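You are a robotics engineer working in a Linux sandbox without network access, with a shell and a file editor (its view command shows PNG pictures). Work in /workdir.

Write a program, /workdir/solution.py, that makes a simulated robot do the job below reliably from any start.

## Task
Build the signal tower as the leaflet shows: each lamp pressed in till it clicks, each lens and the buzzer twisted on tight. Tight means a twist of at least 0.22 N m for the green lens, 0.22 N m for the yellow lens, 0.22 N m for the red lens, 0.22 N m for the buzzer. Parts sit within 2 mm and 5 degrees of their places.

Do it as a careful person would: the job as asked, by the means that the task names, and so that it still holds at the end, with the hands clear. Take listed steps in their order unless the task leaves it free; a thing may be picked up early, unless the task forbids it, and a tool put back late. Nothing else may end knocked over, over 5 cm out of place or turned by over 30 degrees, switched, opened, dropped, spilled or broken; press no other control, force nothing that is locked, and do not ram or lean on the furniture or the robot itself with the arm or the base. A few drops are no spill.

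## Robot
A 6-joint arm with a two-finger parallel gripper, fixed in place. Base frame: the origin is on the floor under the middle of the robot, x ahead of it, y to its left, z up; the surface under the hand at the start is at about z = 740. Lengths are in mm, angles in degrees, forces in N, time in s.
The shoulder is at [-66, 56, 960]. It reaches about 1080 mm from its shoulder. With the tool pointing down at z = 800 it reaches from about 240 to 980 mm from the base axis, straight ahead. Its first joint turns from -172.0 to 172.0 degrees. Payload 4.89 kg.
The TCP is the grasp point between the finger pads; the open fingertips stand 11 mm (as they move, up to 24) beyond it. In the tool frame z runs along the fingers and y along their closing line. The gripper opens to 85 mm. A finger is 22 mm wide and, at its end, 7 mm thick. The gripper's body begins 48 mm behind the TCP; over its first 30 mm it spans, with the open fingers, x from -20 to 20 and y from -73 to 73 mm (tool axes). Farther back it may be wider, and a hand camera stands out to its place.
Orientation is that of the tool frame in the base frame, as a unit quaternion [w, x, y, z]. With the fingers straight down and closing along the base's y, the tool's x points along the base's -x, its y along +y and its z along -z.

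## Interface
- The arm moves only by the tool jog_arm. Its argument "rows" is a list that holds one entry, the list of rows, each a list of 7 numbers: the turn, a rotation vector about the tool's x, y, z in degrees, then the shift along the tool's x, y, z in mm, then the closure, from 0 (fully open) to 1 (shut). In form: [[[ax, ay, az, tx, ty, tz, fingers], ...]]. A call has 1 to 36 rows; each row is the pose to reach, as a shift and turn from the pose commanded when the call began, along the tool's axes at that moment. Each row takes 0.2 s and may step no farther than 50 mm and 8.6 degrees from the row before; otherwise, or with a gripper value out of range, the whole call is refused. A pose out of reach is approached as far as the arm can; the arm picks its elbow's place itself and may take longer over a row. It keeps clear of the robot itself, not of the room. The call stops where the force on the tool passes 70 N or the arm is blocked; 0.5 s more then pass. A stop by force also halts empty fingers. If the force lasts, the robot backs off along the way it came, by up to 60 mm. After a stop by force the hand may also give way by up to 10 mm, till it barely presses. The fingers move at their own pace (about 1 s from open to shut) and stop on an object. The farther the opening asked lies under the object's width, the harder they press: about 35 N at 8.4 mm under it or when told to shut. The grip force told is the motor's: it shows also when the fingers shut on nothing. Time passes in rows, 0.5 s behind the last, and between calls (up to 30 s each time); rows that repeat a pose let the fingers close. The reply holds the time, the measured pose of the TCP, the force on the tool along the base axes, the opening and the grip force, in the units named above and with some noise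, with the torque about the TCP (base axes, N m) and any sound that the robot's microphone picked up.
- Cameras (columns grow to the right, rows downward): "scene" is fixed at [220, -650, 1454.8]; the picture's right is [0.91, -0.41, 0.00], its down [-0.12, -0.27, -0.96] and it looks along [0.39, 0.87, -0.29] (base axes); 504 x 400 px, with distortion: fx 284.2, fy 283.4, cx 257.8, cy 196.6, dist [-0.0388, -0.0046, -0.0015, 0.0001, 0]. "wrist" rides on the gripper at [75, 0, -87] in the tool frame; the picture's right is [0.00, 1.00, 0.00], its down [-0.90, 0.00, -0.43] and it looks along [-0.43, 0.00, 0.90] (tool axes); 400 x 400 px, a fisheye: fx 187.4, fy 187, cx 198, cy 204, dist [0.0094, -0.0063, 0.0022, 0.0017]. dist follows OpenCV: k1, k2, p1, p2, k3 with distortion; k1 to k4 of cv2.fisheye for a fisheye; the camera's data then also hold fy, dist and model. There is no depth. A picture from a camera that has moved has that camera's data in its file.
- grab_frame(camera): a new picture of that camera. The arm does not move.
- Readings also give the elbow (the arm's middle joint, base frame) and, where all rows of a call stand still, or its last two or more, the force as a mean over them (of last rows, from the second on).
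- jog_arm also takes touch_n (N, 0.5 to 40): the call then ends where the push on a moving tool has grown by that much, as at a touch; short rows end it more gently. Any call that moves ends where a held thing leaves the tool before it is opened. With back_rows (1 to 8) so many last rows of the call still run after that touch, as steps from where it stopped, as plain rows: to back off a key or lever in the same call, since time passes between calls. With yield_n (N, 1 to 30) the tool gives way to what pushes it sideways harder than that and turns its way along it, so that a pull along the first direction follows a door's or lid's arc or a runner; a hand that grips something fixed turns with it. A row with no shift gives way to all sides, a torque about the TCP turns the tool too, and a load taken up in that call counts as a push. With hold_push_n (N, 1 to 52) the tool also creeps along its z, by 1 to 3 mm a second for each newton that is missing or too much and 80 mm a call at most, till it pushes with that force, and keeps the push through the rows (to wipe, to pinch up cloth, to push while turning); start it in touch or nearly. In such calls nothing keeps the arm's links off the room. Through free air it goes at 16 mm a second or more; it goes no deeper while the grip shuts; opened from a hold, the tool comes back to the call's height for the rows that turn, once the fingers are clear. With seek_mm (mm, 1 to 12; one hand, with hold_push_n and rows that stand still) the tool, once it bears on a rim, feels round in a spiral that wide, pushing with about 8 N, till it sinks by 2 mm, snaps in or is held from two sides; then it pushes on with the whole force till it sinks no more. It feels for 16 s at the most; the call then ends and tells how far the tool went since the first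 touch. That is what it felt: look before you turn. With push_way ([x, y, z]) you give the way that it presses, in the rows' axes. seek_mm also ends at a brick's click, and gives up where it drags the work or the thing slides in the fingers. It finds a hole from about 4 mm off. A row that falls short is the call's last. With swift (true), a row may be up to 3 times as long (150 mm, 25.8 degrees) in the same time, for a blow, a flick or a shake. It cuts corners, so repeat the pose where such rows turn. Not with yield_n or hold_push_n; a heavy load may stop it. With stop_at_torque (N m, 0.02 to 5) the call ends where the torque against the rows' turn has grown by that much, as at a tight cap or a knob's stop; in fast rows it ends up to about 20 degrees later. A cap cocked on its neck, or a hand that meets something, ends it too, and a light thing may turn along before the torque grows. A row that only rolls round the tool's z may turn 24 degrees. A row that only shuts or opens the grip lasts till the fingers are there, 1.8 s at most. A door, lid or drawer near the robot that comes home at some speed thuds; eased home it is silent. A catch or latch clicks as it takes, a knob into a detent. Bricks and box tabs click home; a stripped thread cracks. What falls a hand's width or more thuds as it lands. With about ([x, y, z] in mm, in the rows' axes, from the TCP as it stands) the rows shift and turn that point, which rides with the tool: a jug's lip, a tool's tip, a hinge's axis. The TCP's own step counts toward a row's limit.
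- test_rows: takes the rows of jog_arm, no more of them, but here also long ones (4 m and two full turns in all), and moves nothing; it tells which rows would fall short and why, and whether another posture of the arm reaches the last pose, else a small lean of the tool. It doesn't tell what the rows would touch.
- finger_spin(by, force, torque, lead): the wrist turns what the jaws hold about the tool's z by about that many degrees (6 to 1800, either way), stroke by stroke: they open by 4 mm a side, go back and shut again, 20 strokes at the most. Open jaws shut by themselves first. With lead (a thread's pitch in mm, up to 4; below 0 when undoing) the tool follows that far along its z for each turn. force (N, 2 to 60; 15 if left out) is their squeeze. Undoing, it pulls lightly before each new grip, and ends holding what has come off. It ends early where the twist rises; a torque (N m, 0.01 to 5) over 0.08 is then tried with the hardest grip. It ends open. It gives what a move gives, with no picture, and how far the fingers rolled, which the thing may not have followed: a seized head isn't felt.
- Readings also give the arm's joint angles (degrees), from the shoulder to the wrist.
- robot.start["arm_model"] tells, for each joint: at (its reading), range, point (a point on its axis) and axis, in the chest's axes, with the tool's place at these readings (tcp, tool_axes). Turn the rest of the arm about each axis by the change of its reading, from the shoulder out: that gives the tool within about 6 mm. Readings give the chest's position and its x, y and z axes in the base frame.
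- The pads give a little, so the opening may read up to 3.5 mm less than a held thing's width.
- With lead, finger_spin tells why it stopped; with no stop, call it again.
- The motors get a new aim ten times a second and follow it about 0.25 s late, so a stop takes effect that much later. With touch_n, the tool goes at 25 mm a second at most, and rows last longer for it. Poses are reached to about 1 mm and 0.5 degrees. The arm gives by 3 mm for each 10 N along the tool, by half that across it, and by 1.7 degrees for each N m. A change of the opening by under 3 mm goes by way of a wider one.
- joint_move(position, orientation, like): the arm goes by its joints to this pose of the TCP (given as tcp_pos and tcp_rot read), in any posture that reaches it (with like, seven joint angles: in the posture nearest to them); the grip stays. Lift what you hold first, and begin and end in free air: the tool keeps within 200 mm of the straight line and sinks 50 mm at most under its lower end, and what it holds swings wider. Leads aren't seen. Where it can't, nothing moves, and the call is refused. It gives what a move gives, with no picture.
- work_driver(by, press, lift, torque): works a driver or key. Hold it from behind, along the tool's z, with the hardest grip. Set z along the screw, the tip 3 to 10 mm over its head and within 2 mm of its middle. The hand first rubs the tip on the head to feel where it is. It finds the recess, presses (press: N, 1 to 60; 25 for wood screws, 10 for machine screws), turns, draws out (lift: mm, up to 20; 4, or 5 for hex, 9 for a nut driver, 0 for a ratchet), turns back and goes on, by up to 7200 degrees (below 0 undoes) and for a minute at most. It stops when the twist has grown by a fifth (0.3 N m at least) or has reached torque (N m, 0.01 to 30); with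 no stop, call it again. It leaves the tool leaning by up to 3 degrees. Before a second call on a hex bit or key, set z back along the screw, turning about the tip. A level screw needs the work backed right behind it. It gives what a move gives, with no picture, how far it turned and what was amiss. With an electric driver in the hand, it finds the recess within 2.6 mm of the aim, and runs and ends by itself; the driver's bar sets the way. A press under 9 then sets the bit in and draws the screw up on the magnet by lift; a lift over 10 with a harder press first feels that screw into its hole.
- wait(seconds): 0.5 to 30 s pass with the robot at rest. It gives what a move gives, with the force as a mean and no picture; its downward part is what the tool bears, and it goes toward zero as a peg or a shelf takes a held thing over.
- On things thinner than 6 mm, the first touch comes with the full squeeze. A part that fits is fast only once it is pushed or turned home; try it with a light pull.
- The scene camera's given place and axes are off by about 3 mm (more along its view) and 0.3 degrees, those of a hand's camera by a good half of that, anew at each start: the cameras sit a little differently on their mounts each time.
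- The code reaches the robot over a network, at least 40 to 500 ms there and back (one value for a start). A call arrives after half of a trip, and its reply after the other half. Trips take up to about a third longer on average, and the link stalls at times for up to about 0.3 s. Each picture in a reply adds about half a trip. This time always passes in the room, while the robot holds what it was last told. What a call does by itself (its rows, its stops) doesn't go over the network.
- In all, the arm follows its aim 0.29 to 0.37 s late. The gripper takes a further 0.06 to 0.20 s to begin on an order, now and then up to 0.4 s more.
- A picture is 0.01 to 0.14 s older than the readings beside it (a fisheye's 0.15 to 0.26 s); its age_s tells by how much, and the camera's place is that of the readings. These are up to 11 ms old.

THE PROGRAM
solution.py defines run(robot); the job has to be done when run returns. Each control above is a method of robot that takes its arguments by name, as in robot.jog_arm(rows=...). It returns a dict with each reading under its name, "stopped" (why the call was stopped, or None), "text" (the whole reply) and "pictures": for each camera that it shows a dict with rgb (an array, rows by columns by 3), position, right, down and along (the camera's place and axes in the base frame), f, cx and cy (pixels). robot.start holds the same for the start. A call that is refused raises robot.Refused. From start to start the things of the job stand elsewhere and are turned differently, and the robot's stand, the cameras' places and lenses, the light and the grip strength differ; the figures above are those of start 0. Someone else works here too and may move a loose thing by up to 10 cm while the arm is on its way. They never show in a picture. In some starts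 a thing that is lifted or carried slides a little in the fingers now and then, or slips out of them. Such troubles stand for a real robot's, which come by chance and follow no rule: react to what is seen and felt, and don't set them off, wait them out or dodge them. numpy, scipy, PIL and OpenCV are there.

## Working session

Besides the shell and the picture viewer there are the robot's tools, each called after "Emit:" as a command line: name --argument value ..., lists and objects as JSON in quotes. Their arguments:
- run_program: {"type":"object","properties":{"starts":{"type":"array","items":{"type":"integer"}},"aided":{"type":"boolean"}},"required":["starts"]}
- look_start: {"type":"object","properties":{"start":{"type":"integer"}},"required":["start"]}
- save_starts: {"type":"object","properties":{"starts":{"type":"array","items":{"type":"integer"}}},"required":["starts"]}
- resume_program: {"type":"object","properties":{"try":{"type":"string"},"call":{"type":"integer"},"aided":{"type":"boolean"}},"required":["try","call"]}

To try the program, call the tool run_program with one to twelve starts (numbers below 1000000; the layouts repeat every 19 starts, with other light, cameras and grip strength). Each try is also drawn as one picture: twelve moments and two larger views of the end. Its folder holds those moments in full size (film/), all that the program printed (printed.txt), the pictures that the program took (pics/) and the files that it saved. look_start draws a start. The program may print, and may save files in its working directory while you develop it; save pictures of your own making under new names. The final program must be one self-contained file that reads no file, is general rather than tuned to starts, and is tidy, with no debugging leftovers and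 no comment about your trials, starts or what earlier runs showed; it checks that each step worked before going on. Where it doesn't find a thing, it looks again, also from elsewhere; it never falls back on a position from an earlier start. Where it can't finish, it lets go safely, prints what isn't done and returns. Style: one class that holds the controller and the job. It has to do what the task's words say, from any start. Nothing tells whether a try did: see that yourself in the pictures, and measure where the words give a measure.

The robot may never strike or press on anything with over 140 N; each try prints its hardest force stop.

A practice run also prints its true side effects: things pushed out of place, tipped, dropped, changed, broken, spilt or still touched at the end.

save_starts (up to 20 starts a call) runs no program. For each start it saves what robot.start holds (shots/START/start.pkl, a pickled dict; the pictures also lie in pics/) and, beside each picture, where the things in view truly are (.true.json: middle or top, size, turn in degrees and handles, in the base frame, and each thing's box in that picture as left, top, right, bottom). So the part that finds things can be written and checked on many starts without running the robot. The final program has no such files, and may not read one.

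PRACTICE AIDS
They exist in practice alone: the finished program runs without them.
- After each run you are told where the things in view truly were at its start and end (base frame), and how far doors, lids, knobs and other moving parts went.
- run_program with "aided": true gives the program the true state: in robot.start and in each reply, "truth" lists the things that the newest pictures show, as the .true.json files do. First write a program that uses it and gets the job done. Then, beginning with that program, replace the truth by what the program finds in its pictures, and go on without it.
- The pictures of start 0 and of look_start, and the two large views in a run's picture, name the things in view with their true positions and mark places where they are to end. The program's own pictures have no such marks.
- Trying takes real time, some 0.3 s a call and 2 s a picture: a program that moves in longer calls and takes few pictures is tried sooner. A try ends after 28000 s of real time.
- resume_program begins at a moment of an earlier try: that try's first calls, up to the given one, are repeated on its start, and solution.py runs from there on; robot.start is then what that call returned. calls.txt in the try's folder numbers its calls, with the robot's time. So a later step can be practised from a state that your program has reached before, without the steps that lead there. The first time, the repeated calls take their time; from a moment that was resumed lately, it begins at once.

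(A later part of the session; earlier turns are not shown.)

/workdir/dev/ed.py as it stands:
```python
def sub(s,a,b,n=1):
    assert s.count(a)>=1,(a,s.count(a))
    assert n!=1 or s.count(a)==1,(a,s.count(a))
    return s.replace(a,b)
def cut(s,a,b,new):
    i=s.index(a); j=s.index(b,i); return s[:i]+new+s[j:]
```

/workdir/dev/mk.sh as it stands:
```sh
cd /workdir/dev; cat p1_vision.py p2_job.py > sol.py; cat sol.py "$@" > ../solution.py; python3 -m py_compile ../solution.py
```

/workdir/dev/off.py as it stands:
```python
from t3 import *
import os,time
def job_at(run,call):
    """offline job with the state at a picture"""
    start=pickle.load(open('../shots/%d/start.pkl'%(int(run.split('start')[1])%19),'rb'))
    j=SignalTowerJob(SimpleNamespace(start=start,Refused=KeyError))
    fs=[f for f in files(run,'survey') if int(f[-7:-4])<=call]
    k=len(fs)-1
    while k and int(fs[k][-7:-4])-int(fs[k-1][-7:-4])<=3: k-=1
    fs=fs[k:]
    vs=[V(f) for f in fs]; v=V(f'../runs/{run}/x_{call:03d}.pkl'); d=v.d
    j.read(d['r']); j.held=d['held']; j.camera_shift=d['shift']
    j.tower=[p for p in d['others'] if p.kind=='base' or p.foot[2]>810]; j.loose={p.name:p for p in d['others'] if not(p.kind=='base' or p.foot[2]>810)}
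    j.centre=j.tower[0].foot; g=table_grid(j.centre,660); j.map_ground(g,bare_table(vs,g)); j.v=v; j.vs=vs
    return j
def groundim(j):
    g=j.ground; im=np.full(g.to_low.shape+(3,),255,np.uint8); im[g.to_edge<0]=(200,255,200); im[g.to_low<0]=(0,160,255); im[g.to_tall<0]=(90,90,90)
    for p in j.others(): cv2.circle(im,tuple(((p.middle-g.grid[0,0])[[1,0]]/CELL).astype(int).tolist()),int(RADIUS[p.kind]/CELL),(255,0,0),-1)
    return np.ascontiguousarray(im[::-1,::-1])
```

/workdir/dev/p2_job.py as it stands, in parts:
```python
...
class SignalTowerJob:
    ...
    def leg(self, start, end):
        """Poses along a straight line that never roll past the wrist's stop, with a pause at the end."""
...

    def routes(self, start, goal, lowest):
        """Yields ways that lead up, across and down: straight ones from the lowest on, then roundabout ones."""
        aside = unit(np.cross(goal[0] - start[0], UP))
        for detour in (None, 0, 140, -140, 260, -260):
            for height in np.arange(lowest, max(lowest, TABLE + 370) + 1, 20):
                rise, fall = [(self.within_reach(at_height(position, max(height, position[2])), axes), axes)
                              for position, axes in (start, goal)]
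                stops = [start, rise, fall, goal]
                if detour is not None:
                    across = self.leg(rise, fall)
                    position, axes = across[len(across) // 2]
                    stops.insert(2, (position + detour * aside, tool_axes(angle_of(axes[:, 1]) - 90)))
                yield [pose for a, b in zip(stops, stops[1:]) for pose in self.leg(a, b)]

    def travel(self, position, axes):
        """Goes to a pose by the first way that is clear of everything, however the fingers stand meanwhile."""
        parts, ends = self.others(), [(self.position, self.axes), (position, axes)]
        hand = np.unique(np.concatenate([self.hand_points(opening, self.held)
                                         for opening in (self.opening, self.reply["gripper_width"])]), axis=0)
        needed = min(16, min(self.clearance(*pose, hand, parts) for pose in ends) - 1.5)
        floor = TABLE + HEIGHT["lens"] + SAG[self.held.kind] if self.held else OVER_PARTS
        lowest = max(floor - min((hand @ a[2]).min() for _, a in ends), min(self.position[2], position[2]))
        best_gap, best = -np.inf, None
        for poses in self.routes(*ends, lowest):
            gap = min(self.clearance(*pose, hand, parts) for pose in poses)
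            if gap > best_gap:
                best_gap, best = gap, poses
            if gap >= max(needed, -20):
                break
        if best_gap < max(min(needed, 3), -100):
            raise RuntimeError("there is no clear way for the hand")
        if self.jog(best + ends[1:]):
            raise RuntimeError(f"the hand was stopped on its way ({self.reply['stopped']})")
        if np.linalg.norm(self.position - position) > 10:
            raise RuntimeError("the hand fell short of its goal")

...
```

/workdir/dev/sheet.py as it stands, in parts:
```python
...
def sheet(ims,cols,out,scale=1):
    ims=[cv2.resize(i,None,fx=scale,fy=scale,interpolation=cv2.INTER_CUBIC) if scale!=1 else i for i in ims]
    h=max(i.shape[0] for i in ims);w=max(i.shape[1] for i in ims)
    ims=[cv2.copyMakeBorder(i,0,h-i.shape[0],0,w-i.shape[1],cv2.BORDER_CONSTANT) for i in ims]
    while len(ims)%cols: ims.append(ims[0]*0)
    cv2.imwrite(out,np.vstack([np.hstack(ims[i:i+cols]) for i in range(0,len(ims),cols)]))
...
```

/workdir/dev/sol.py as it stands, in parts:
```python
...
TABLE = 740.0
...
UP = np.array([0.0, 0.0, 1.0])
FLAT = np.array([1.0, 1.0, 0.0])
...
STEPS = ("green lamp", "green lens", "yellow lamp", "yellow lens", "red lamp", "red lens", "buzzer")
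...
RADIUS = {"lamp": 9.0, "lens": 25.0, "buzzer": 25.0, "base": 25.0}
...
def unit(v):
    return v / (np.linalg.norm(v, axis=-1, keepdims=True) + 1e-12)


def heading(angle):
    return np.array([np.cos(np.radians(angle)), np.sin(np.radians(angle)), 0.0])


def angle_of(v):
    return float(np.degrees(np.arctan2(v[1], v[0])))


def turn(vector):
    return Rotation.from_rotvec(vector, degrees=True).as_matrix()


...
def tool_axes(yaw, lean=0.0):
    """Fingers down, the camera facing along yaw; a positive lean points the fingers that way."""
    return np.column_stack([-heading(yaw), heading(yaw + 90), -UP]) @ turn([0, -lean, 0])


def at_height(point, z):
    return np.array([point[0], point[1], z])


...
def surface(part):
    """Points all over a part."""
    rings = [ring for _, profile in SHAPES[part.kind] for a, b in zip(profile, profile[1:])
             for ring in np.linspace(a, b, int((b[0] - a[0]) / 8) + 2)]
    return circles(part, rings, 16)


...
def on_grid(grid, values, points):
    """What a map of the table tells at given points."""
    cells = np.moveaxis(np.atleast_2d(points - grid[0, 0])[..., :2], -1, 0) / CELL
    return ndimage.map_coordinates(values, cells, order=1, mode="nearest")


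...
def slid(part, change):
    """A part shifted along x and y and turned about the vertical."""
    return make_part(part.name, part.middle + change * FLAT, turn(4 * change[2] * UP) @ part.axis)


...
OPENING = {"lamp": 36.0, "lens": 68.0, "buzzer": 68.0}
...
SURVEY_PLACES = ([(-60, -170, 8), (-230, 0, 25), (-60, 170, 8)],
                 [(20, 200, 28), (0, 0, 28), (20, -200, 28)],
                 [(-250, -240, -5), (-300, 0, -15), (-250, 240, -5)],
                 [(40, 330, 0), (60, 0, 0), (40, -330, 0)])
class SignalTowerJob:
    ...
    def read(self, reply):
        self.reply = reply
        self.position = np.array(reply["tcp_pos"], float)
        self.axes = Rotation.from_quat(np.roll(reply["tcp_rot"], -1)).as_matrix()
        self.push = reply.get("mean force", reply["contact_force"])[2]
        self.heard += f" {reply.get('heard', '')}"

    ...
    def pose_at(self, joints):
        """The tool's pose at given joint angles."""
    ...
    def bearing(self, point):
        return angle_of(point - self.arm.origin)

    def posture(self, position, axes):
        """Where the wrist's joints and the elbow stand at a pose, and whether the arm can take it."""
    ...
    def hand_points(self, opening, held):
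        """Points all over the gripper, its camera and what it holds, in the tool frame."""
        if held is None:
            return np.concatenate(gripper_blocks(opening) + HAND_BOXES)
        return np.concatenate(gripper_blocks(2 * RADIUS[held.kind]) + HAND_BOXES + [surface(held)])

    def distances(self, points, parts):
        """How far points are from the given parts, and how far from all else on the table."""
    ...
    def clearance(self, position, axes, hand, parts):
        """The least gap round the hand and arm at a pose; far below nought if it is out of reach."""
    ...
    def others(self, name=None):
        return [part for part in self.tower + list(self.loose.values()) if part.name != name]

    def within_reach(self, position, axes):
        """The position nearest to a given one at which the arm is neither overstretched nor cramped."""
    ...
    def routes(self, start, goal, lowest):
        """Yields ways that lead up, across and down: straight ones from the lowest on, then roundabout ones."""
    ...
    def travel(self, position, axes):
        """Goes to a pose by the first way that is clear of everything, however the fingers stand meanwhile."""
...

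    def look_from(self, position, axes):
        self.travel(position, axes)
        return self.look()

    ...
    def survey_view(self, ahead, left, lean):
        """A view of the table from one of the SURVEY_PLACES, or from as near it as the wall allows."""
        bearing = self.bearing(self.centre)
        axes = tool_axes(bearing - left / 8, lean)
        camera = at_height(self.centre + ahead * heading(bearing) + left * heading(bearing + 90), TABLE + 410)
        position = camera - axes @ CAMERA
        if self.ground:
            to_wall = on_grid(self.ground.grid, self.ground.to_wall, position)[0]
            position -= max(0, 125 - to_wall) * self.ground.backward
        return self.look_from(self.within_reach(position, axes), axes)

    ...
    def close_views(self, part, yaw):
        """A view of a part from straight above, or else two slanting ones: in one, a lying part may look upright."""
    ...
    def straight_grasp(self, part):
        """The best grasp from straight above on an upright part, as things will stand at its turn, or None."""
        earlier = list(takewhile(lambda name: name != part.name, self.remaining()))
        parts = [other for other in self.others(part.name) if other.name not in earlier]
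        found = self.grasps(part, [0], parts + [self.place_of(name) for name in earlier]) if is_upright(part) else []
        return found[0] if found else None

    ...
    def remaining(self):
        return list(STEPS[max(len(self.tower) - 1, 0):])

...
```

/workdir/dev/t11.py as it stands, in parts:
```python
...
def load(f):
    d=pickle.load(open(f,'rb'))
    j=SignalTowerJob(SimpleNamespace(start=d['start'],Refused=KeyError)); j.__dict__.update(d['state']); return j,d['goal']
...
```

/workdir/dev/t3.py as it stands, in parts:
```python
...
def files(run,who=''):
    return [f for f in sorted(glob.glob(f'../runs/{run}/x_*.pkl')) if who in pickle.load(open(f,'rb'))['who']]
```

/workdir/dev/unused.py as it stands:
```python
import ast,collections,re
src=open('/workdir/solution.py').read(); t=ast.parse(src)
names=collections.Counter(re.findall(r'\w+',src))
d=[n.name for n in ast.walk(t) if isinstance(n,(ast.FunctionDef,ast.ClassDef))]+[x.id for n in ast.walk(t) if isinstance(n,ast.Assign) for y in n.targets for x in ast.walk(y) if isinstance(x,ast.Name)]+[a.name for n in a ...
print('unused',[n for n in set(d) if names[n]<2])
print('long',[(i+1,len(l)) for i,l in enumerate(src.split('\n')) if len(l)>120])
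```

```bash
cd /workdir/dev; python3 - <<'EOF'
from ed import *
s=open('p2_job.py').read()
s=sub(s,"""    def look_from(self, position, axes):
        self.travel(position, axes)
""","""    def look_from(self, position, axes):
        self.travel(self.within_reach(position, axes), axes)
""")
s=sub(s,"return self.look_from(self.within_reach(position, axes), axes)","return self.look_from(position, axes)")
open('p2_job.py','w').write(s)
EOF
sh mk.sh; head -20 t3.py; nproc
cat > dry.py <<'EOF'
from off import *
import sol,sys,traceback,copy
from multiprocessing import Pool
runs=[[x.split('/')[-1] for p in ('027','020','019') for x in glob.glob(f'/workdir/runs/{p}_start{s}')][0] for s in range(19)]
class Dry(SignalTowerJob):
    def jog(s,poses,**o):
        for p in poses:
            q=s.posture(*p)
            if q.slack<0.5 or abs(q.roll)>172: s.notes.add(f'{s.stage}: slack/roll {min(q.slack,9):.0f} {q.roll:.0f}')
        s.position,s.axes=poses[-1][0]+s.rng.normal(0,.3,3),poses[-1][1]
        s.reply=dict(s.reply,stopped=None,gripper_width=s.opening or s.width)
        return 'touch' if o.get('touch_n')==3 else None
    def look(s): return None
    def noisy(s,p,sd): return slid(p,s.rng.normal(0,sd,3)*FLAT)
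    def survey(s,names):
        s.stage='survey'; s.opening=85
        s.true.update(s.loose); s.loose={}
        for place in SURVEY_PLACES[0]: s.survey_view(*place)
        s.ground=s.g
        s.loose={n:s.noisy(s.true[n],1.2) for n in names}
    def measure_base(s):
        s.stage='base'; b=s.loose['base']; s.refit=lambda *a,**k:b
        super().measure_base(); s.refit=lambda p,*a,**k:p
    def measure(s,name):
        s.stage=name
        part=s.loose[name]; grasp,s.opening=s.straight_grasp(part),OPENING[part.kind]
        s.close_views(part,grasp.yaw if grasp else s.bearing(part.middle))
        if name in s.movers:
            s.movers.remove(name)
            for _ in range(200):
                q=slid(part,heading(s.rng.uniform(0,360))*s.rng.uniform(30,100))
                if np.min(s.distances(surface(q),s.others(name)))>10 and on_grid(s.g.grid,s.g.to_edge,q.middle)[0]>50: break
            s.loose[name]=q; s.moved.append((name,q.middle.round()[:2].tolist()))
            raise RuntimeError('moved')
        s.loose[name]=s.noisy(part,.7); s.width=2*RADIUS[part.kind]
        return s.loose[name]
    def check_hold(s): pass
    def press_in(s): pass
    def twist_on(s): s.jog([(s.position,turn(-55*UP)@s.axes)])
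    def fetch(s,p): s.fetched.append(p.name); super().fetch(p)
    def drag_clear(s,p): s.notes.add('drag '+p.name); super().drag_clear(p)
    def build(s):
        try: super().build()
        except RuntimeError as e:
            if str(e)!='moved': s.notes.add(f'{s.stage}: {e} in '+'>'.join(f.name for f in traceback.extract_tb(e.__traceback__)[-3:]))
            raise
def one(a):
    lay,seed,nmov=a
    run=runs[lay]; f=f'cache_{lay}.pkl'
    if not os.path.exists(f):
        j=job_at(run,int(files(run,'measure')[4][-7:-4])); pickle.dump((j.robot.start,j.ground,j.others()),open(f,'wb'))
    start,g,parts=pickle.load(open(f,'rb'))
    s=Dry(SimpleNamespace(start=start,Refused=KeyError)); s.rng=np.random.default_rng(seed*19+lay)
    s.g,s.true,s.notes,s.fetched,s.moved,s.width=g,{p.name:p for p in parts},set(),[],[],0
    s.movers=list(s.rng.choice(STEPS,nmov,replace=False))
    s.centre=at_height(np.mean([p.middle for p in parts if p.kind in('lamp','lens')],axis=0)+s.rng.normal(0,25,3),TABLE)
    s.position,s.axes=s.pose_at([np.clip(s.bearing(s.centre)-15,-165,165),-5,0,95,102,90,0])
    sol.print=lambda *a:None
    s.run()
    return lay,seed,s.remaining(),s.notes,s.moved,s.fetched
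if __name__=='__main__':
    a,b,nmov=map(int,sys.argv[1:4]); n=bad=0
    with Pool(4) as p:
        for lay,seed,rem,notes,moved,fetched in p.imap(one,[(l,k,nmov) for k in range(a,b) for l in range(19)]):
            n+=1; bad+=bool(rem)
            if rem or notes: print(lay,seed,'FAIL' if rem else 'ok',notes,moved,flush=True)
    print(n,'dry runs',bad,'failed')
EOF
export OMP_NUM_THREADS=1 OPENBLAS_NUM_THREADS=1; time python3 dry.py 0 1 0 2>&1 | tail -30 | cut -c1-300
```

```text
import sys,pickle,glob
from sol import *
from sheet import sheet
def V(f,hide=True):
    d=pickle.load(open(f,'rb')); p=np.array(d['r']['tcp_pos']); R=Rotation.from_quat(np.roll(d['r']['tcp_rot'],-1)).as_matrix()
    v=make_view(d['pic'],R@d.get('shift',np.zeros(3)),hidden=[p+b@R.T for b in gripper_blocks(d['r']['gripper_width'])] if hide else []); v.truth={t['name']:t for t in d['truth']}; v.R=R; v.p=p; v.d=d
    return v
def outline(v,parts):
    im=np.ascontiguousarray(v.d['pic']['rgb'][:,:,::-1]); im=cv2.resize(im,None,fx=2,fy=2,interpolation=cv2.INTER_CUBIC)
    for p in parts:
        for _,pr in SHAPES[p.kind]:
            cv2.polylines(im,[cv2.convexHull(((project(v,circles(p,pr))*2+.5)*16).astype(np.int32))],True,(255,0,255),1,cv2.LINE_AA,4)
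    return im
def files(run,who=''):
    return [f for f in sorted(glob.glob(f'../runs/{run}/x_*.pkl')) if who in pickle.load(open(f,'rb'))['who']]
2
5 0 ok {'buzzer: slack/roll -7 26', 'buzzer: slack/roll -12 26', 'buzzer: slack/roll -2 26'} []
19 dry runs 0 failed
real	0m50.408s
user	1m36.141s
sys	0m2.331s
```

```bash
cd /workdir/dev; sed -i "s/if q.slack<0.5 or abs(q.roll)>172:/if (q.slack<0.5 and p[0][2]<1045) or abs(q.roll)>172:/; s/Pool(4)/Pool(2)/" dry.py; export OMP_NUM_THREADS=1 OPENBLAS_NUM_THREADS=1; time python3 dry.py 1 6 0 2>&1 | tail -30 | cut -c1-300;  time python3 dry.py 6 11 2 2>&1 | tail -40 | cut -c1-330
```

```text
95 dry runs 0 failed
9 6 ok {'green lamp: slack/roll -2 -2', 'green lamp: slack/roll 0 -2'} [('green lamp', [780.0, 690.0]), ('red lamp', [497.0, 587.0])]
13 6 FAIL {'green lamp: there is no way to grasp the green lamp in fetch>drag_clear>drag_clear', 'drag green lamp'} [('green lamp', [700.0, 895.0])]
16 6 ok {'red lamp: slack/roll 0 -64', 'red lamp: slack/roll -2 -64', 'red lamp: slack/roll -4 -64'} [('yellow lens', [512.0, 284.0]), ('red lamp', [476.0, 820.0])]
11 8 ok {'yellow lamp: slack/roll -2 -74', 'yellow lamp: slack/roll 0 -74'} [('yellow lamp', [771.0, 621.0]), ('red lens', [660.0, 236.0])]
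2 9 ok {'red lamp: slack/roll -0 -55', 'red lamp: slack/roll -3 -55'} [('green lamp', [463.0, 479.0]), ('red lamp', [673.0, 612.0])]
14 10 ok {'yellow lens: slack/roll 0 -9'} [('yellow lens', [908.0, -84.0]), ('red lamp', [564.0, -198.0])]
95 dry runs 1 failed
real	3m23.049s
user	6m37.802s
sys	0m0.609s

real	4m21.113s
user	8m33.687s
sys	0m0.325s
```

```bash
cd /workdir/dev; sed -i "s/if (q.slack<0.5 and p\[0\]\[2\]<1045) or abs(q.roll)>172: s.notes.add(f'{s.stage}: slack\/roll {min(q.slack,9):.0f} {q.roll:.0f}')/if (q.slack<0.5 and p[0][2]<1045 and sys._getframe(2).f_code.co_name!='back_off') or abs(q.roll)>172: s.notes.add(f'{s.stage}: {sys._getframe(2).f_code.co_name} slack\/roll {min(q.slack,9):.0f} {q.roll:.0f}')/" dry.py; grep -n getframe dry.py | cut -c1-80; export OMP_NUM_THREADS=1 OPENBLAS_NUM_THREADS=1; nohup python3 dry.py 11 35 3 > dry1.txt 2>&1 &
cd /workdir/dev; sh mk.sh; python3 unused.py; cp ../solution.py final_v4.py
```

```text
9:            if (q.slack<0.5 and p[0][2]<1045 and sys._getframe(2).f_code.co_na
unused ['__init__']
long []
```

Emit:
run_program --starts '[190005,190010,190011,190012,190013,190014,190015,190016,190017,190018]'

```text
start 190005: the program ran to its end; ended at 458 s after 195 calls; force stops 0; side effects: none; picture: runs/041_start190005/film.png
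truly, at the start (base frame, mm): green lamp middle [666.0, 477.0, 758.0], turned 168.0 degrees; green lens middle [691.0, 306.0, 769.0], turned -170.0 degrees; yellow lamp middle [519.0, 640.0, 758.0], turned -178.0 degrees; yellow lens middle [582.0, 762.0, 769.0], turned -85.0 degrees; red lamp middle [788.0, 628.0, 758.0], turned 46.0 degrees; red lens middle [751.0, 459.0, 769.0], turned 106.0 degrees; buzzer middle [527.0, 526.0, 754.0], turned 151.0 degrees
truly, at the end (base frame, mm): green lens middle [728.0, 535.0, 844.0], turned 178.0 degrees; yellow lens middle [728.0, 535.0, 892.0], turned -97.0 degrees; red lens middle [728.0, 535.0, 941.0], turned 56.0 degrees; buzzer middle [728.0, 535.0, 974.0], turned 117.0 degrees; signal tower leaflet middle [980.0, 548.0, 873.0], turned -90.0 degrees
The signal tower is built.

start 190010: the program ran to its end; ended at 361 s after 179 calls; force stops 0; side effects: none; picture: runs/041_start190010/film.png
truly, at the start (base frame, mm): green lamp middle [687.0, 325.0, 758.0], turned 69.0 degrees; green lens middle [535.0, 341.0, 769.0], turned -100.0 degrees; yellow lamp middle [634.0, 543.0, 758.0], turned 59.0 degrees; yellow lens middle [518.0, 452.0, 769.0], turned -110.0 degrees; red lamp middle [735.0, 337.0, 758.0], turned -165.0 degrees; red lens middle [710.0, 187.0, 769.0], turned 26.0 degrees; buzzer middle [467.0, 208.0, 754.0], turned 44.0 degrees; dirty element middle [558.0, -55.0, 754.0], turned 90.0 degrees; baffle nut middle [618.0, -175.0, 831.0], turned -90.0 degrees; filter bowl middle [618.0, -175.0, 826.0], turned -90.0 degrees; bowl guard middle [618.0, -175.0, 814.0], turned -90.0 degrees
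truly, at the end (base frame, mm): green lens middle [628.0, 385.0, 844.0], turned -127.0 degrees; yellow lens middle [628.0, 385.0, 892.0], turned -145.0 degrees; red lens middle [628.0, 385.0, 941.0], turned 19.0 degrees; buzzer middle [628.0, 385.0, 974.0], turned 26.0 degrees; signal tower leaflet middle [887.0, 385.0, 873.0], turned -90.0 degrees
The signal tower is built.

start 190011: the program ran to its end; ended at 473 s after 226 calls; force stops 0; side effects: none; picture: runs/041_start190011/film.png
truly, at the start (base frame, mm): green lamp middle [712.0, 313.0, 758.0], turned 179.0 degrees; green lens middle [524.0, 564.0, 769.0], turned 80.0 degrees; yellow lamp middle [702.0, 609.0, 758.0], turned -82.0 degrees; yellow lens middle [709.0, 530.0, 769.0], turned 106.0 degrees; red lamp middle [534.0, 395.0, 758.0], turned -105.0 degrees; red lens middle [590.0, 280.0, 769.0], turned 94.0 degrees; buzzer middle [598.0, 430.0, 754.0], turned -4.0 degrees
truly, at the end (base frame, mm): green lens middle [678.0, 435.0, 844.0], turned 39.0 degrees; yellow lens middle [678.0, 435.0, 892.0], turned 72.0 degrees; red lens middle [678.0, 435.0, 941.0], turned 75.0 degrees; buzzer middle [678.0, 435.0, 974.0], turned -29.0 degrees; signal tower leaflet middle [925.0, 320.0, 873.0], turned -89.0 degrees
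Setback: the buzzer isn't where it should be.
The signal tower is built.

start 190012: the program ran to its end; ended at 427 s after 194 calls; force stops 0; side effects: none; picture: runs/041_start190012/film.png
truly, at the start (base frame, mm): green lamp middle [437.0, 560.0, 758.0], turned 89.0 degrees; green lens middle [574.0, 687.0, 769.0], turned 34.0 degrees; yellow lamp middle [281.0, 553.0, 758.0], turned 144.0 degrees; yellow lens middle [207.0, 620.0, 769.0], turned 95.0 degrees; red lamp middle [465.0, 656.0, 758.0], turned -151.0 degrees; red lens middle [521.0, 859.0, 769.0], turned 75.0 degrees; buzzer middle [329.0, 782.0, 754.0], turned 87.0 degrees
truly, at the end (base frame, mm): green lens middle [415.0, 738.0, 844.0], turned 20.0 degrees; yellow lens middle [415.0, 738.0, 892.0], turned 62.0 degrees; red lens middle [415.0, 738.0, 941.0], turned 75.0 degrees; buzzer middle [415.0, 738.0, 974.0], turned 25.0 degrees; signal tower leaflet middle [246.0, 913.0, 873.0], turned 44.0 degrees
The signal tower is built.

start 190013: the program ran to its end; ended at 412 s after 188 calls; force stops 0; side effects: none; picture: runs/041_start190013/film.png
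truly, at the start (base frame, mm): green lamp middle [679.0, 816.0, 758.0], turned 174.0 degrees; green lens middle [576.0, 269.0, 769.0], turned -180.0 degrees; yellow lamp middle [463.0, 528.0, 758.0], turned -176.0 degrees; yellow lens middle [683.0, 369.0, 769.0], turned 51.0 degrees; red lamp middle [712.0, 605.0, 758.0], turned 161.0 degrees; red lens middle [559.0, 555.0, 769.0], turned 130.0 degrees; buzzer middle [613.0, 465.0, 754.0], turned 12.0 degrees
truly, at the end (base frame, mm): green lens middle [678.0, 535.0, 844.0], turned 168.0 degrees; yellow lens middle [678.0, 535.0, 892.0], turned 35.0 degrees; red lens middle [678.0, 535.0, 941.0], turned 97.0 degrees; buzzer middle [678.0, 535.0, 974.0], turned -12.0 degrees; signal tower leaflet middle [896.0, 472.0, 873.0], turned -89.0 degrees
The signal tower is built.

start 190014: the program ran to its end; ended at 472 s after 195 calls; force stops 0; side effects: none; picture: runs/041_start190014/film.png
truly, at the start (base frame, mm): green lamp middle [586.0, -307.0, 758.0], turned 75.0 degrees; green lens middle [648.0, -227.0, 769.0], turned 56.0 degrees; yellow lamp middle [779.0, -243.0, 758.0], turned -114.0 degrees; yellow lens middle [879.0, -175.0, 769.0], turned -88.0 degrees; red lamp middle [585.0, -134.0, 758.0], turned -87.0 degrees; red lens middle [816.0, -330.0, 769.0], turned 135.0 degrees; buzzer middle [661.0, -407.0, 754.0], turned -165.0 degrees; baffle nut middle [313.0, -702.0, 831.0], turned -135.0 degrees; filter bowl middle [313.0, -702.0, 826.0], turned -135.0 degrees; dirty element middle [356.0, -575.0, 754.0], turned 45.0 degrees; bowl guard middle [313.0, -702.0, 814.0], turned -135.0 degrees
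truly, at the end (base frame, mm): green lens middle [716.0, -313.0, 844.0], turned 27.0 degrees; yellow lens middle [716.0, -313.0, 892.0], turned -127.0 degrees; red lens middle [716.0, -313.0, 941.0], turned 128.0 degrees; buzzer middle [716.0, -313.0, 974.0], turned -151.0 degrees; signal tower leaflet middle [915.0, -457.0, 873.0], turned -138.0 degrees
The signal tower is built.

start 190015: the program ran to its end; ended at 355 s after 172 calls; force stops 0; side effects: none; picture: runs/041_start190015/film.png
truly, at the start (base frame, mm): green lamp middle [225.0, -560.0, 758.0], turned -38.0 degrees; green lens middle [315.0, -508.0, 769.0], turned 74.0 degrees; yellow lamp middle [218.0, -788.0, 758.0], turned -2.0 degrees; yellow lens middle [143.0, -555.0, 769.0], turned -7.0 degrees; red lamp middle [523.0, -636.0, 758.0], turned -168.0 degrees; red lens middle [360.0, -728.0, 769.0], turned 144.0 degrees; buzzer middle [140.0, -700.0, 754.0], turned -47.0 degrees; dirty element middle [-205.0, -608.0, 754.0], turned 0.0 degrees
truly, at the end (base frame, mm): green lens middle [235.0, -678.0, 844.0], turned 30.0 degrees; yellow lens middle [235.0, -678.0, 892.0], turned -26.0 degrees; red lens middle [235.0, -678.0, 941.0], turned 111.0 degrees; buzzer middle [235.0, -678.0, 974.0], turned -34.0 degrees; signal tower leaflet middle [235.0, -937.0, 873.0], turned 180.0 degrees
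The signal tower is built.

start 190016: the program ran to its end; ended at 466 s after 230 calls; force stops 0; side effects: none; picture: runs/041_start190016/film.png
truly, at the start (base frame, mm): green lamp middle [469.0, 409.0, 758.0], turned -21.0 degrees; green lens middle [575.0, 332.0, 769.0], turned 59.0 degrees; yellow lamp middle [654.0, 298.0, 758.0], turned -48.0 degrees; yellow lens middle [462.0, 324.0, 769.0], turned 27.0 degrees; red lamp middle [493.0, 756.0, 758.0], turned -3.0 degrees; red lens middle [528.0, 411.0, 769.0], turned -92.0 degrees; buzzer middle [647.0, 661.0, 754.0], turned 139.0 degrees; signal tower leaflet middle [803.0, 332.0, 873.0], turned -85.0 degrees
truly, at the end (base frame, mm): green lens middle [628.0, 435.0, 844.0], turned -1.0 degrees; yellow lens middle [628.0, 435.0, 892.0], turned 1.0 degrees; red lens middle [628.0, 435.0, 941.0], turned -121.0 degrees; buzzer middle [628.0, 435.0, 974.0], turned 86.0 degrees; signal tower leaflet middle [803.0, 332.0, 873.0], turned -85.0 degrees
Setback: the buzzer isn't where it should be.
The signal tower is built.

start 190017: the program ran to its end; ended at 409 s after 198 calls; force stops 0; side effects: none; picture: runs/041_start190017/film.png
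truly, at the start (base frame, mm): green lamp middle [631.0, -319.0, 758.0], turned 148.0 degrees; green lens middle [663.0, -246.0, 769.0], turned -171.0 degrees; yellow lamp middle [569.0, -206.0, 758.0], turned -139.0 degrees; yellow lens middle [474.0, -17.0, 769.0], turned -37.0 degrees; red lamp middle [602.0, 100.0, 758.0], turned 49.0 degrees; red lens middle [445.0, 111.0, 769.0], turned -33.0 degrees; buzzer middle [548.0, -290.0, 754.0], turned 177.0 degrees; dirty element middle [558.0, -555.0, 754.0], turned 90.0 degrees
truly, at the end (base frame, mm): green lens middle [628.0, -115.0, 844.0], turned 174.0 degrees; yellow lens middle [628.0, -115.0, 892.0], turned -72.0 degrees; red lens middle [628.0, -115.0, 941.0], turned -85.0 degrees; buzzer middle [628.0, -115.0, 974.0], turned 172.0 degrees; signal tower leaflet middle [838.0, -199.0, 873.0], turned -91.0 degrees
The signal tower is built.

start 190018: the program ran to its end; ended at 398 s after 187 calls; force stops 0; side effects: none; picture: runs/041_start190018/film.png
truly, at the start (base frame, mm): green lamp middle [635.0, 331.0, 758.0], turned 115.0 degrees; green lens middle [523.0, 315.0, 769.0], turned -172.0 degrees; yellow lamp middle [511.0, 534.0, 758.0], turned -7.0 degrees; yellow lens middle [461.0, 612.0, 769.0], turned 63.0 degrees; red lamp middle [667.0, 666.0, 758.0], turned -45.0 degrees; red lens middle [580.0, 206.0, 769.0], turned -12.0 degrees; buzzer middle [665.0, 548.0, 754.0], turned 143.0 degrees
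truly, at the end (base frame, mm): green lens middle [628.0, 435.0, 844.0], turned 166.0 degrees; yellow lens middle [628.0, 435.0, 892.0], turned 19.0 degrees; red lens middle [628.0, 435.0, 941.0], turned -21.0 degrees; buzzer middle [628.0, 435.0, 974.0], turned 111.0 degrees; signal tower leaflet middle [837.0, 514.0, 873.0], turned -87.0 degrees
The signal tower is built.
```

View /workdir/runs/041_start190016/film.png

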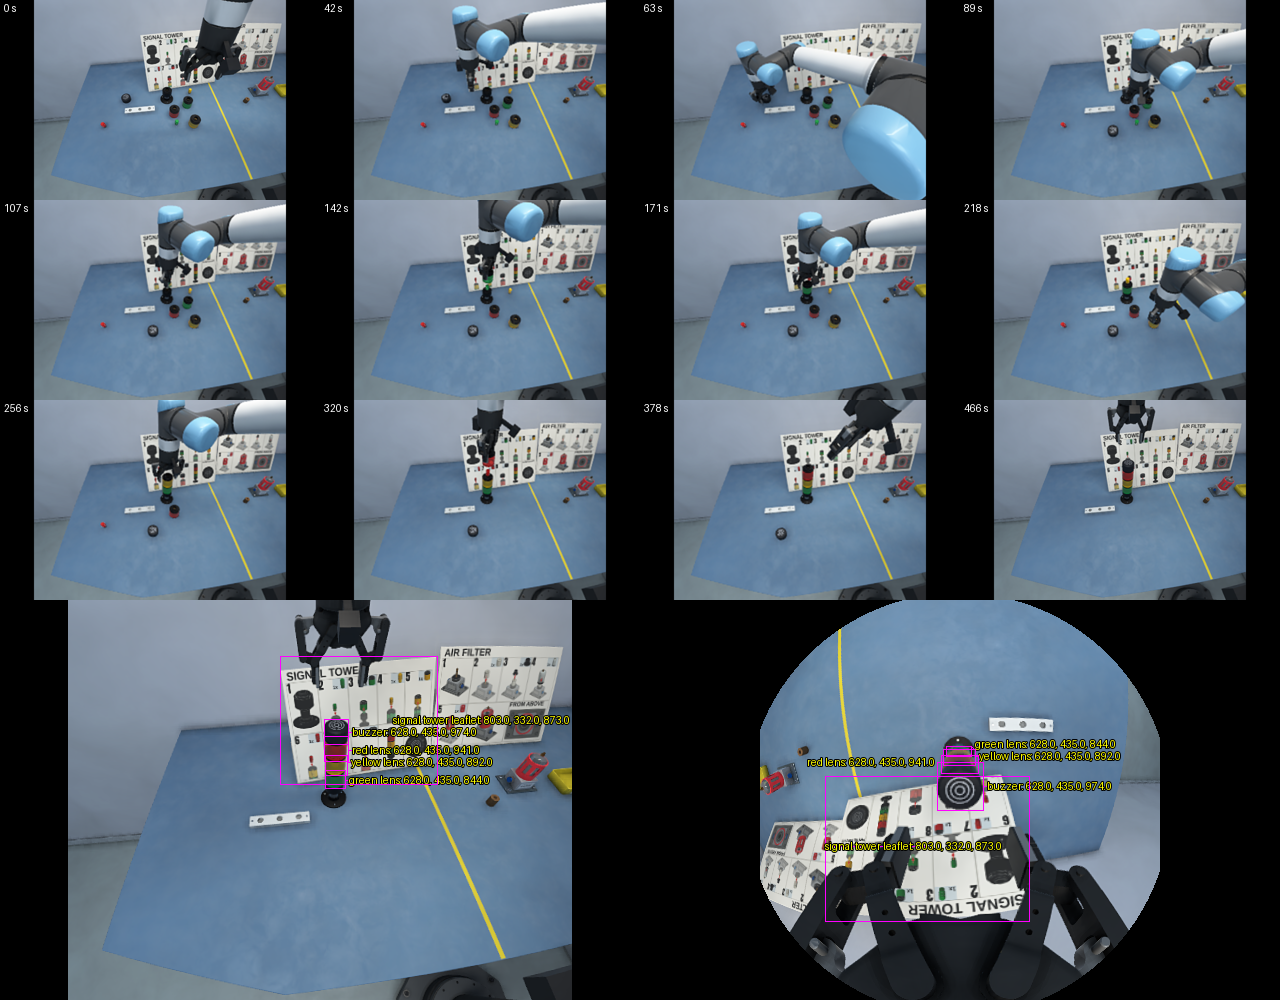

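```bash
cd /workdir/dev; cut -c1-330 dry1.txt; cat sheet.py; awk '{printf "%s:%s ", $1, substr($4,1,1)}' ../runs/041_start190016/calls.txt | tail -c 600; echo; awk '{printf "%s:%s ", $1, substr($4,1,1)}' ../runs/041_start190011/calls.txt | tail -c 600; ls ../runs/041_start190016/pics/*.png | wc -l
```

```text
9 13 FAIL {'buzzer: there is no clear way for the hand in pick>reach_for>travel', 'survey: there is no clear way for the hand in survey_view>look_from>travel'} [('yellow lamp', [519.0, 649.0]), ('red lamp', [434.0, 578.0]), ('buzzer', [748.0, 487.0])]
13 13 FAIL {'drag green lamp', 'green lamp: there is no way to grasp the green lamp in fetch>drag_clear>drag_clear'} [('green lamp', [726.0, 884.0])]
9 17 FAIL {'drag green lamp', 'green lamp: there is no way to grasp the green lamp in fetch>drag_clear>drag_clear'} [('yellow lens', [769.0, 761.0]), ('green lamp', [827.0, 765.0])]
import sys,pickle,cv2,numpy as np,glob
def sheet(ims,cols,out,scale=1):
    ims=[cv2.resize(i,None,fx=scale,fy=scale,interpolation=cv2.INTER_CUBIC) if scale!=1 else i for i in ims]
    h=max(i.shape[0] for i in ims);w=max(i.shape[1] for i in ims)
    ims=[cv2.copyMakeBorder(i,0,h-i.shape[0],0,w-i.shape[1],cv2.BORDER_CONSTANT) for i in ims]
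    while len(ims)%cols: ims.append(ims[0]*0)
    cv2.imwrite(out,np.vstack([np.hstack(ims[i:i+cols]) for i in range(0,len(ims),cols)]))
if __name__=='__main__':
    out,cols,scale,crop=sys.argv[1],int(sys.argv[2]),float(sys.argv[3]),sys.argv[4]
    ims=[]
    for f in sys.argv[5:]:
        im=pickle.load(open(f,'rb'))['pic']['rgb'][:,:,::-1] if f.endswith('pkl') else cv2.imread(f)
        if crop!='-':
            v=list(map(float,crop.split(',')));x0,y0,x1,y1=map(int,v[:4]); im=im[y0:y1,x0:x1]
            if len(v)>4: im=(255*(im/255.)**v[4]).astype(np.uint8)
        ims.append(np.ascontiguousarray(im))
    sheet(ims,cols,out,scale)
131:j 132:j 133:j 134:j 135:j 136:j 137:j 138:j 139:j 140:g 141:j 142:g 143:j 144:g 145:j 146:j 147:g 148:j 149:j 150:j 151:g 152:j 153:j 154:j 155:j 156:j 157:j 158:j 159:j 160:j 161:j 162:j 163:j 164:j 165:j 166:j 167:j 168:g 169:j 170:g 171:j 172:g 173:j 174:g 175:j 176:j 177:j 178:g 179:j 180:g 181:j 182:g 183:j 184:g 185:j 186:g 187:j 188:j 189:j 190:g 191:j 192:j 193:j 194:j 195:j 196:j 197:j 198:j 199:j 200:j 201:j 202:j 203:j 204:j 205:j 206:j 207:j 208:j 209:j 210:j 211:j 212:j 213:j 214:j 215:j 216:j 217:j 218:j 219:j 220:j 221:j 222:j 223:j 224:j 225:j 226:j 227:j 228:g 229:j 230:j 
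127:j 128:j 129:j 130:j 131:j 132:j 133:j 134:j 135:j 136:j 137:j 138:g 139:j 140:g 141:j 142:g 143:j 144:j 145:j 146:g 147:j 148:j 149:j 150:j 151:j 152:j 153:j 154:j 155:g 156:j 157:g 158:j 159:g 160:j 161:j 162:g 163:j 164:j 165:j 166:g 167:j 168:j 169:j 170:j 171:j 172:j 173:j 174:j 175:j 176:j 177:j 178:j 179:j 180:j 181:j 182:j 183:g 184:j 185:g 186:j 187:g 188:j 189:g 190:j 191:j 192:j 193:g 194:j 195:g 196:j 197:g 198:j 199:g 200:j 201:g 202:j 203:j 204:g 205:j 206:j 207:j 208:j 209:j 210:j 211:j 212:j 213:j 214:j 215:j 216:j 217:j 218:j 219:j 220:j 221:j 222:j 223:j 224:g 225:j 226:j 50
```

```bash
cd /workdir/dev; python3 - <<'EOF'
import glob,cv2
from sheet import sheet
fs=sorted(glob.glob('../runs/041_start190011/pics/*wrist.png'))[-11:]
print([f[-13:-10] for f in fs])
sheet([cv2.imread(f) for f in fs[1:4]+fs[7:10]],3,'/workdir/view/a.png')
EOF
cat > t13.py <<'EOF'
from dry import *
import dry
_t=Dry.travel
def travel(s,position,axes):
    try: _t(s,position,axes)
    except RuntimeError:
        j=s; hand=j.hand_points(s.opening,s.held); parts=j.others(); ends=[(j.position,j.axes),(position,axes)]
        for e in ends:
            q=j.posture(*e); print(e[0].round(),angle_of(-e[1][:,0]),np.degrees(np.arccos(-e[1][2,2])),j.clearance(*e,hand,parts),q.slack,q.roll,q.possible)
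        for poses in list(j.routes(*ends,min(j.position[2],position[2])))[:12:4]:
            print([int(j.clearance(*p,hand,parts)) for p in poses],[int(j.posture(*p).slack) for p in poses])
        raise SystemExit
Dry.travel=travel
one(tuple(map(int,sys.argv[1:4])))
EOF
OMP_NUM_THREADS=1 python3 t13.py 9 13 3 | cut -c1-400
```

```text
['217', '219', '222', '224', '228', '230', '233', '235', '237', '240', '262']
[779. 557. 831.] 65.37050833859509 0.0 18.276230243068106 9.174661486192917 -36.12405285438394 True
[747. 486. 834.] 105.39229702423336 15.000000000000018 20.86800992551494 97.56152894960405 -83.41912244523056 True
[18, 18, 5, -2, -3, -4, -8, -7, 3, 16, 20, 20, 20, 20] [9, 9, 19, 29, 38, 48, 58, 68, 78, 87, 97, 97, 97, 97]
[13, 8, 4, 0, 0, -10, -13, -11, -12, -14, -6, 5, 17, 26, 26, 25, 20, 20, 20, 20] [11, 12, 13, 13, 13, 21, 29, 36, 44, 51, 59, 67, 74, 82, 82, 86, 90, 94, 97, 97]
[12, 7, 2, -2, 0, 2, 5, 5, 6, 6, 7, 8, 9, 11, 15, 21, 27, 27, 26, 26, 26, 26, 20, 20, 20, 20] [11, 12, 13, 13, 13, 11, 9, 9, 15, 20, 26, 31, 36, 42, 47, 53, 58, 58, 65, 72, 79, 84, 89, 93, 97, 97]
```

View /workdir/view/a.png

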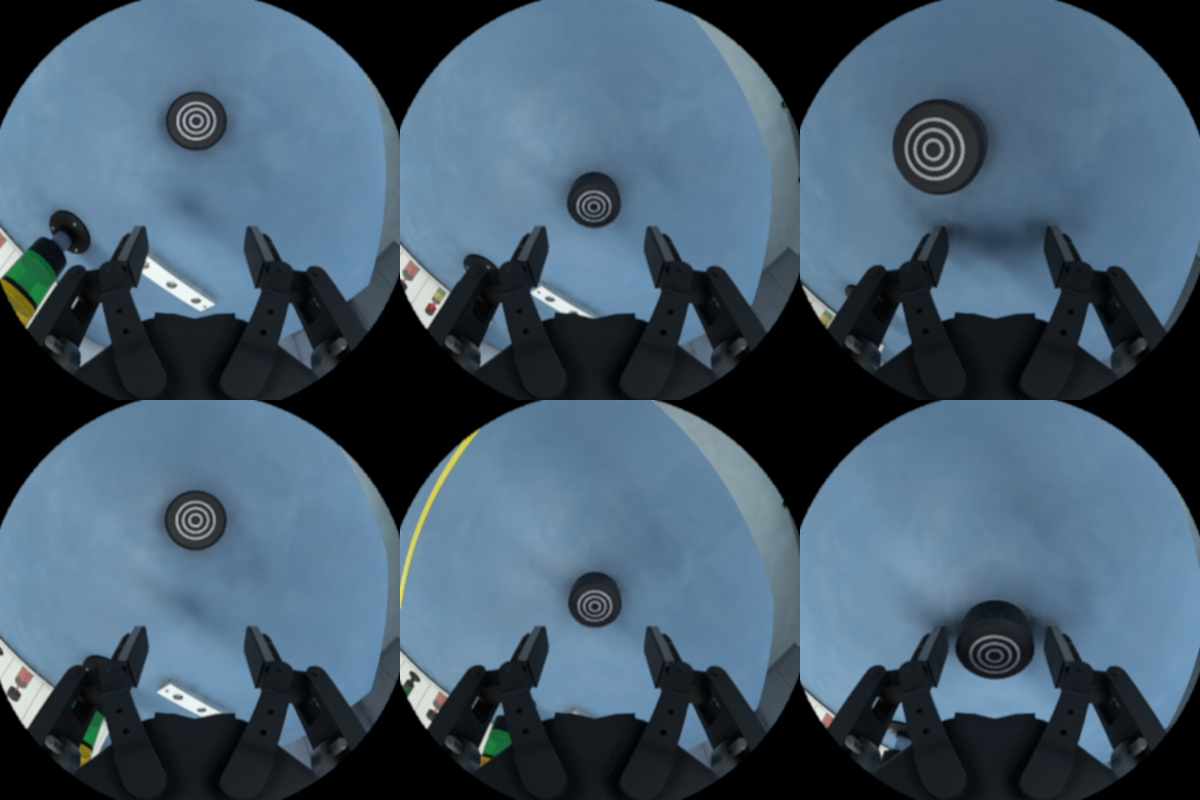

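```bash
cd /workdir/dev; cut -c1-330 dry1.txt; pkill -f dry.py; python3 - <<'EOF'
from ed import *
s=open('p2_job.py').read()
s=cut(s,"    def routes(self","    def travel(self",'''    def routes(self, start, goal, lowest):
        """Yields ways that lead up, across and down: straight ones from the lowest on, then roundabout ones."""
        aside = unit(np.cross(goal[0] - start[0], UP))
        heights = np.arange(lowest, max(lowest, TABLE + 370) + 1, 20)
        for sidestep, detour, height in product((0, 80, -80), (None, 0, 140, -140, 260, -260), heights):
            stops = [start]
            for position, axes in (start, goal):
                top = at_height(position, max(height, position[2])) + sidestep * heading(self.bearing(position) + 90)
                stops.append((self.within_reach(top, axes), axes))
            if detour is not None:
                across = self.leg(*stops[1:])
                position, axes = across[len(across) // 2]
                stops.insert(2, (position + detour * aside, tool_axes(angle_of(axes[:, 1]) - 90)))
            yield [pose for a, b in zip(stops, stops[1:] + [goal]) for pose in self.leg(a, b)]

''')
open('p2_job.py','w').write(s)
EOF
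sh mk.sh p3_dev.py; export OMP_NUM_THREADS=1 OPENBLAS_NUM_THREADS=1; time python3 t13.py 9 13 3 | cut -c1-400; nohup python3 dry.py 19 60 3 > dry2.txt 2>&1 &
```

```text
9 13 FAIL {'buzzer: there is no clear way for the hand in pick>reach_for>travel', 'survey: there is no clear way for the hand in survey_view>look_from>travel'} [('yellow lamp', [519.0, 649.0]), ('red lamp', [434.0, 578.0]), ('buzzer', [748.0, 487.0])]
13 13 FAIL {'drag green lamp', 'green lamp: there is no way to grasp the green lamp in fetch>drag_clear>drag_clear'} [('green lamp', [726.0, 884.0])]
9 17 FAIL {'drag green lamp', 'green lamp: there is no way to grasp the green lamp in fetch>drag_clear>drag_clear'} [('yellow lens', [769.0, 761.0]), ('green lamp', [827.0, 765.0])]
real	0m21.967s
user	0m21.682s
sys	0m0.041s
```

Emit:
run_program --starts '[190016]' --aided true

```text
start 190016: the program ran to its end; ended at 444 s after 222 calls; force stops 0; side effects: none; picture: runs/042_start190016/film.png
truly, at the start (base frame, mm): green lamp middle [469.0, 409.0, 758.0], turned -21.0 degrees; green lens middle [575.0, 332.0, 769.0], turned 59.0 degrees; yellow lamp middle [654.0, 298.0, 758.0], turned -48.0 degrees; yellow lens middle [462.0, 324.0, 769.0], turned 27.0 degrees; red lamp middle [493.0, 756.0, 758.0], turned -3.0 degrees; red lens middle [528.0, 411.0, 769.0], turned -92.0 degrees; buzzer middle [647.0, 661.0, 754.0], turned 139.0 degrees; signal tower leaflet middle [803.0, 332.0, 873.0], turned -85.0 degrees
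truly, at the end (base frame, mm): green lens middle [628.0, 435.0, 844.0], turned -1.0 degrees; yellow lens middle [628.0, 435.0, 892.0], turned 1.0 degrees; red lens middle [628.0, 435.0, 941.0], turned -121.0 degrees; buzzer middle [628.0, 435.0, 974.0], turned 90.0 degrees; signal tower leaflet middle [803.0, 332.0, 873.0], turned -85.0 degrees
The signal tower is built.
cpu 19
```

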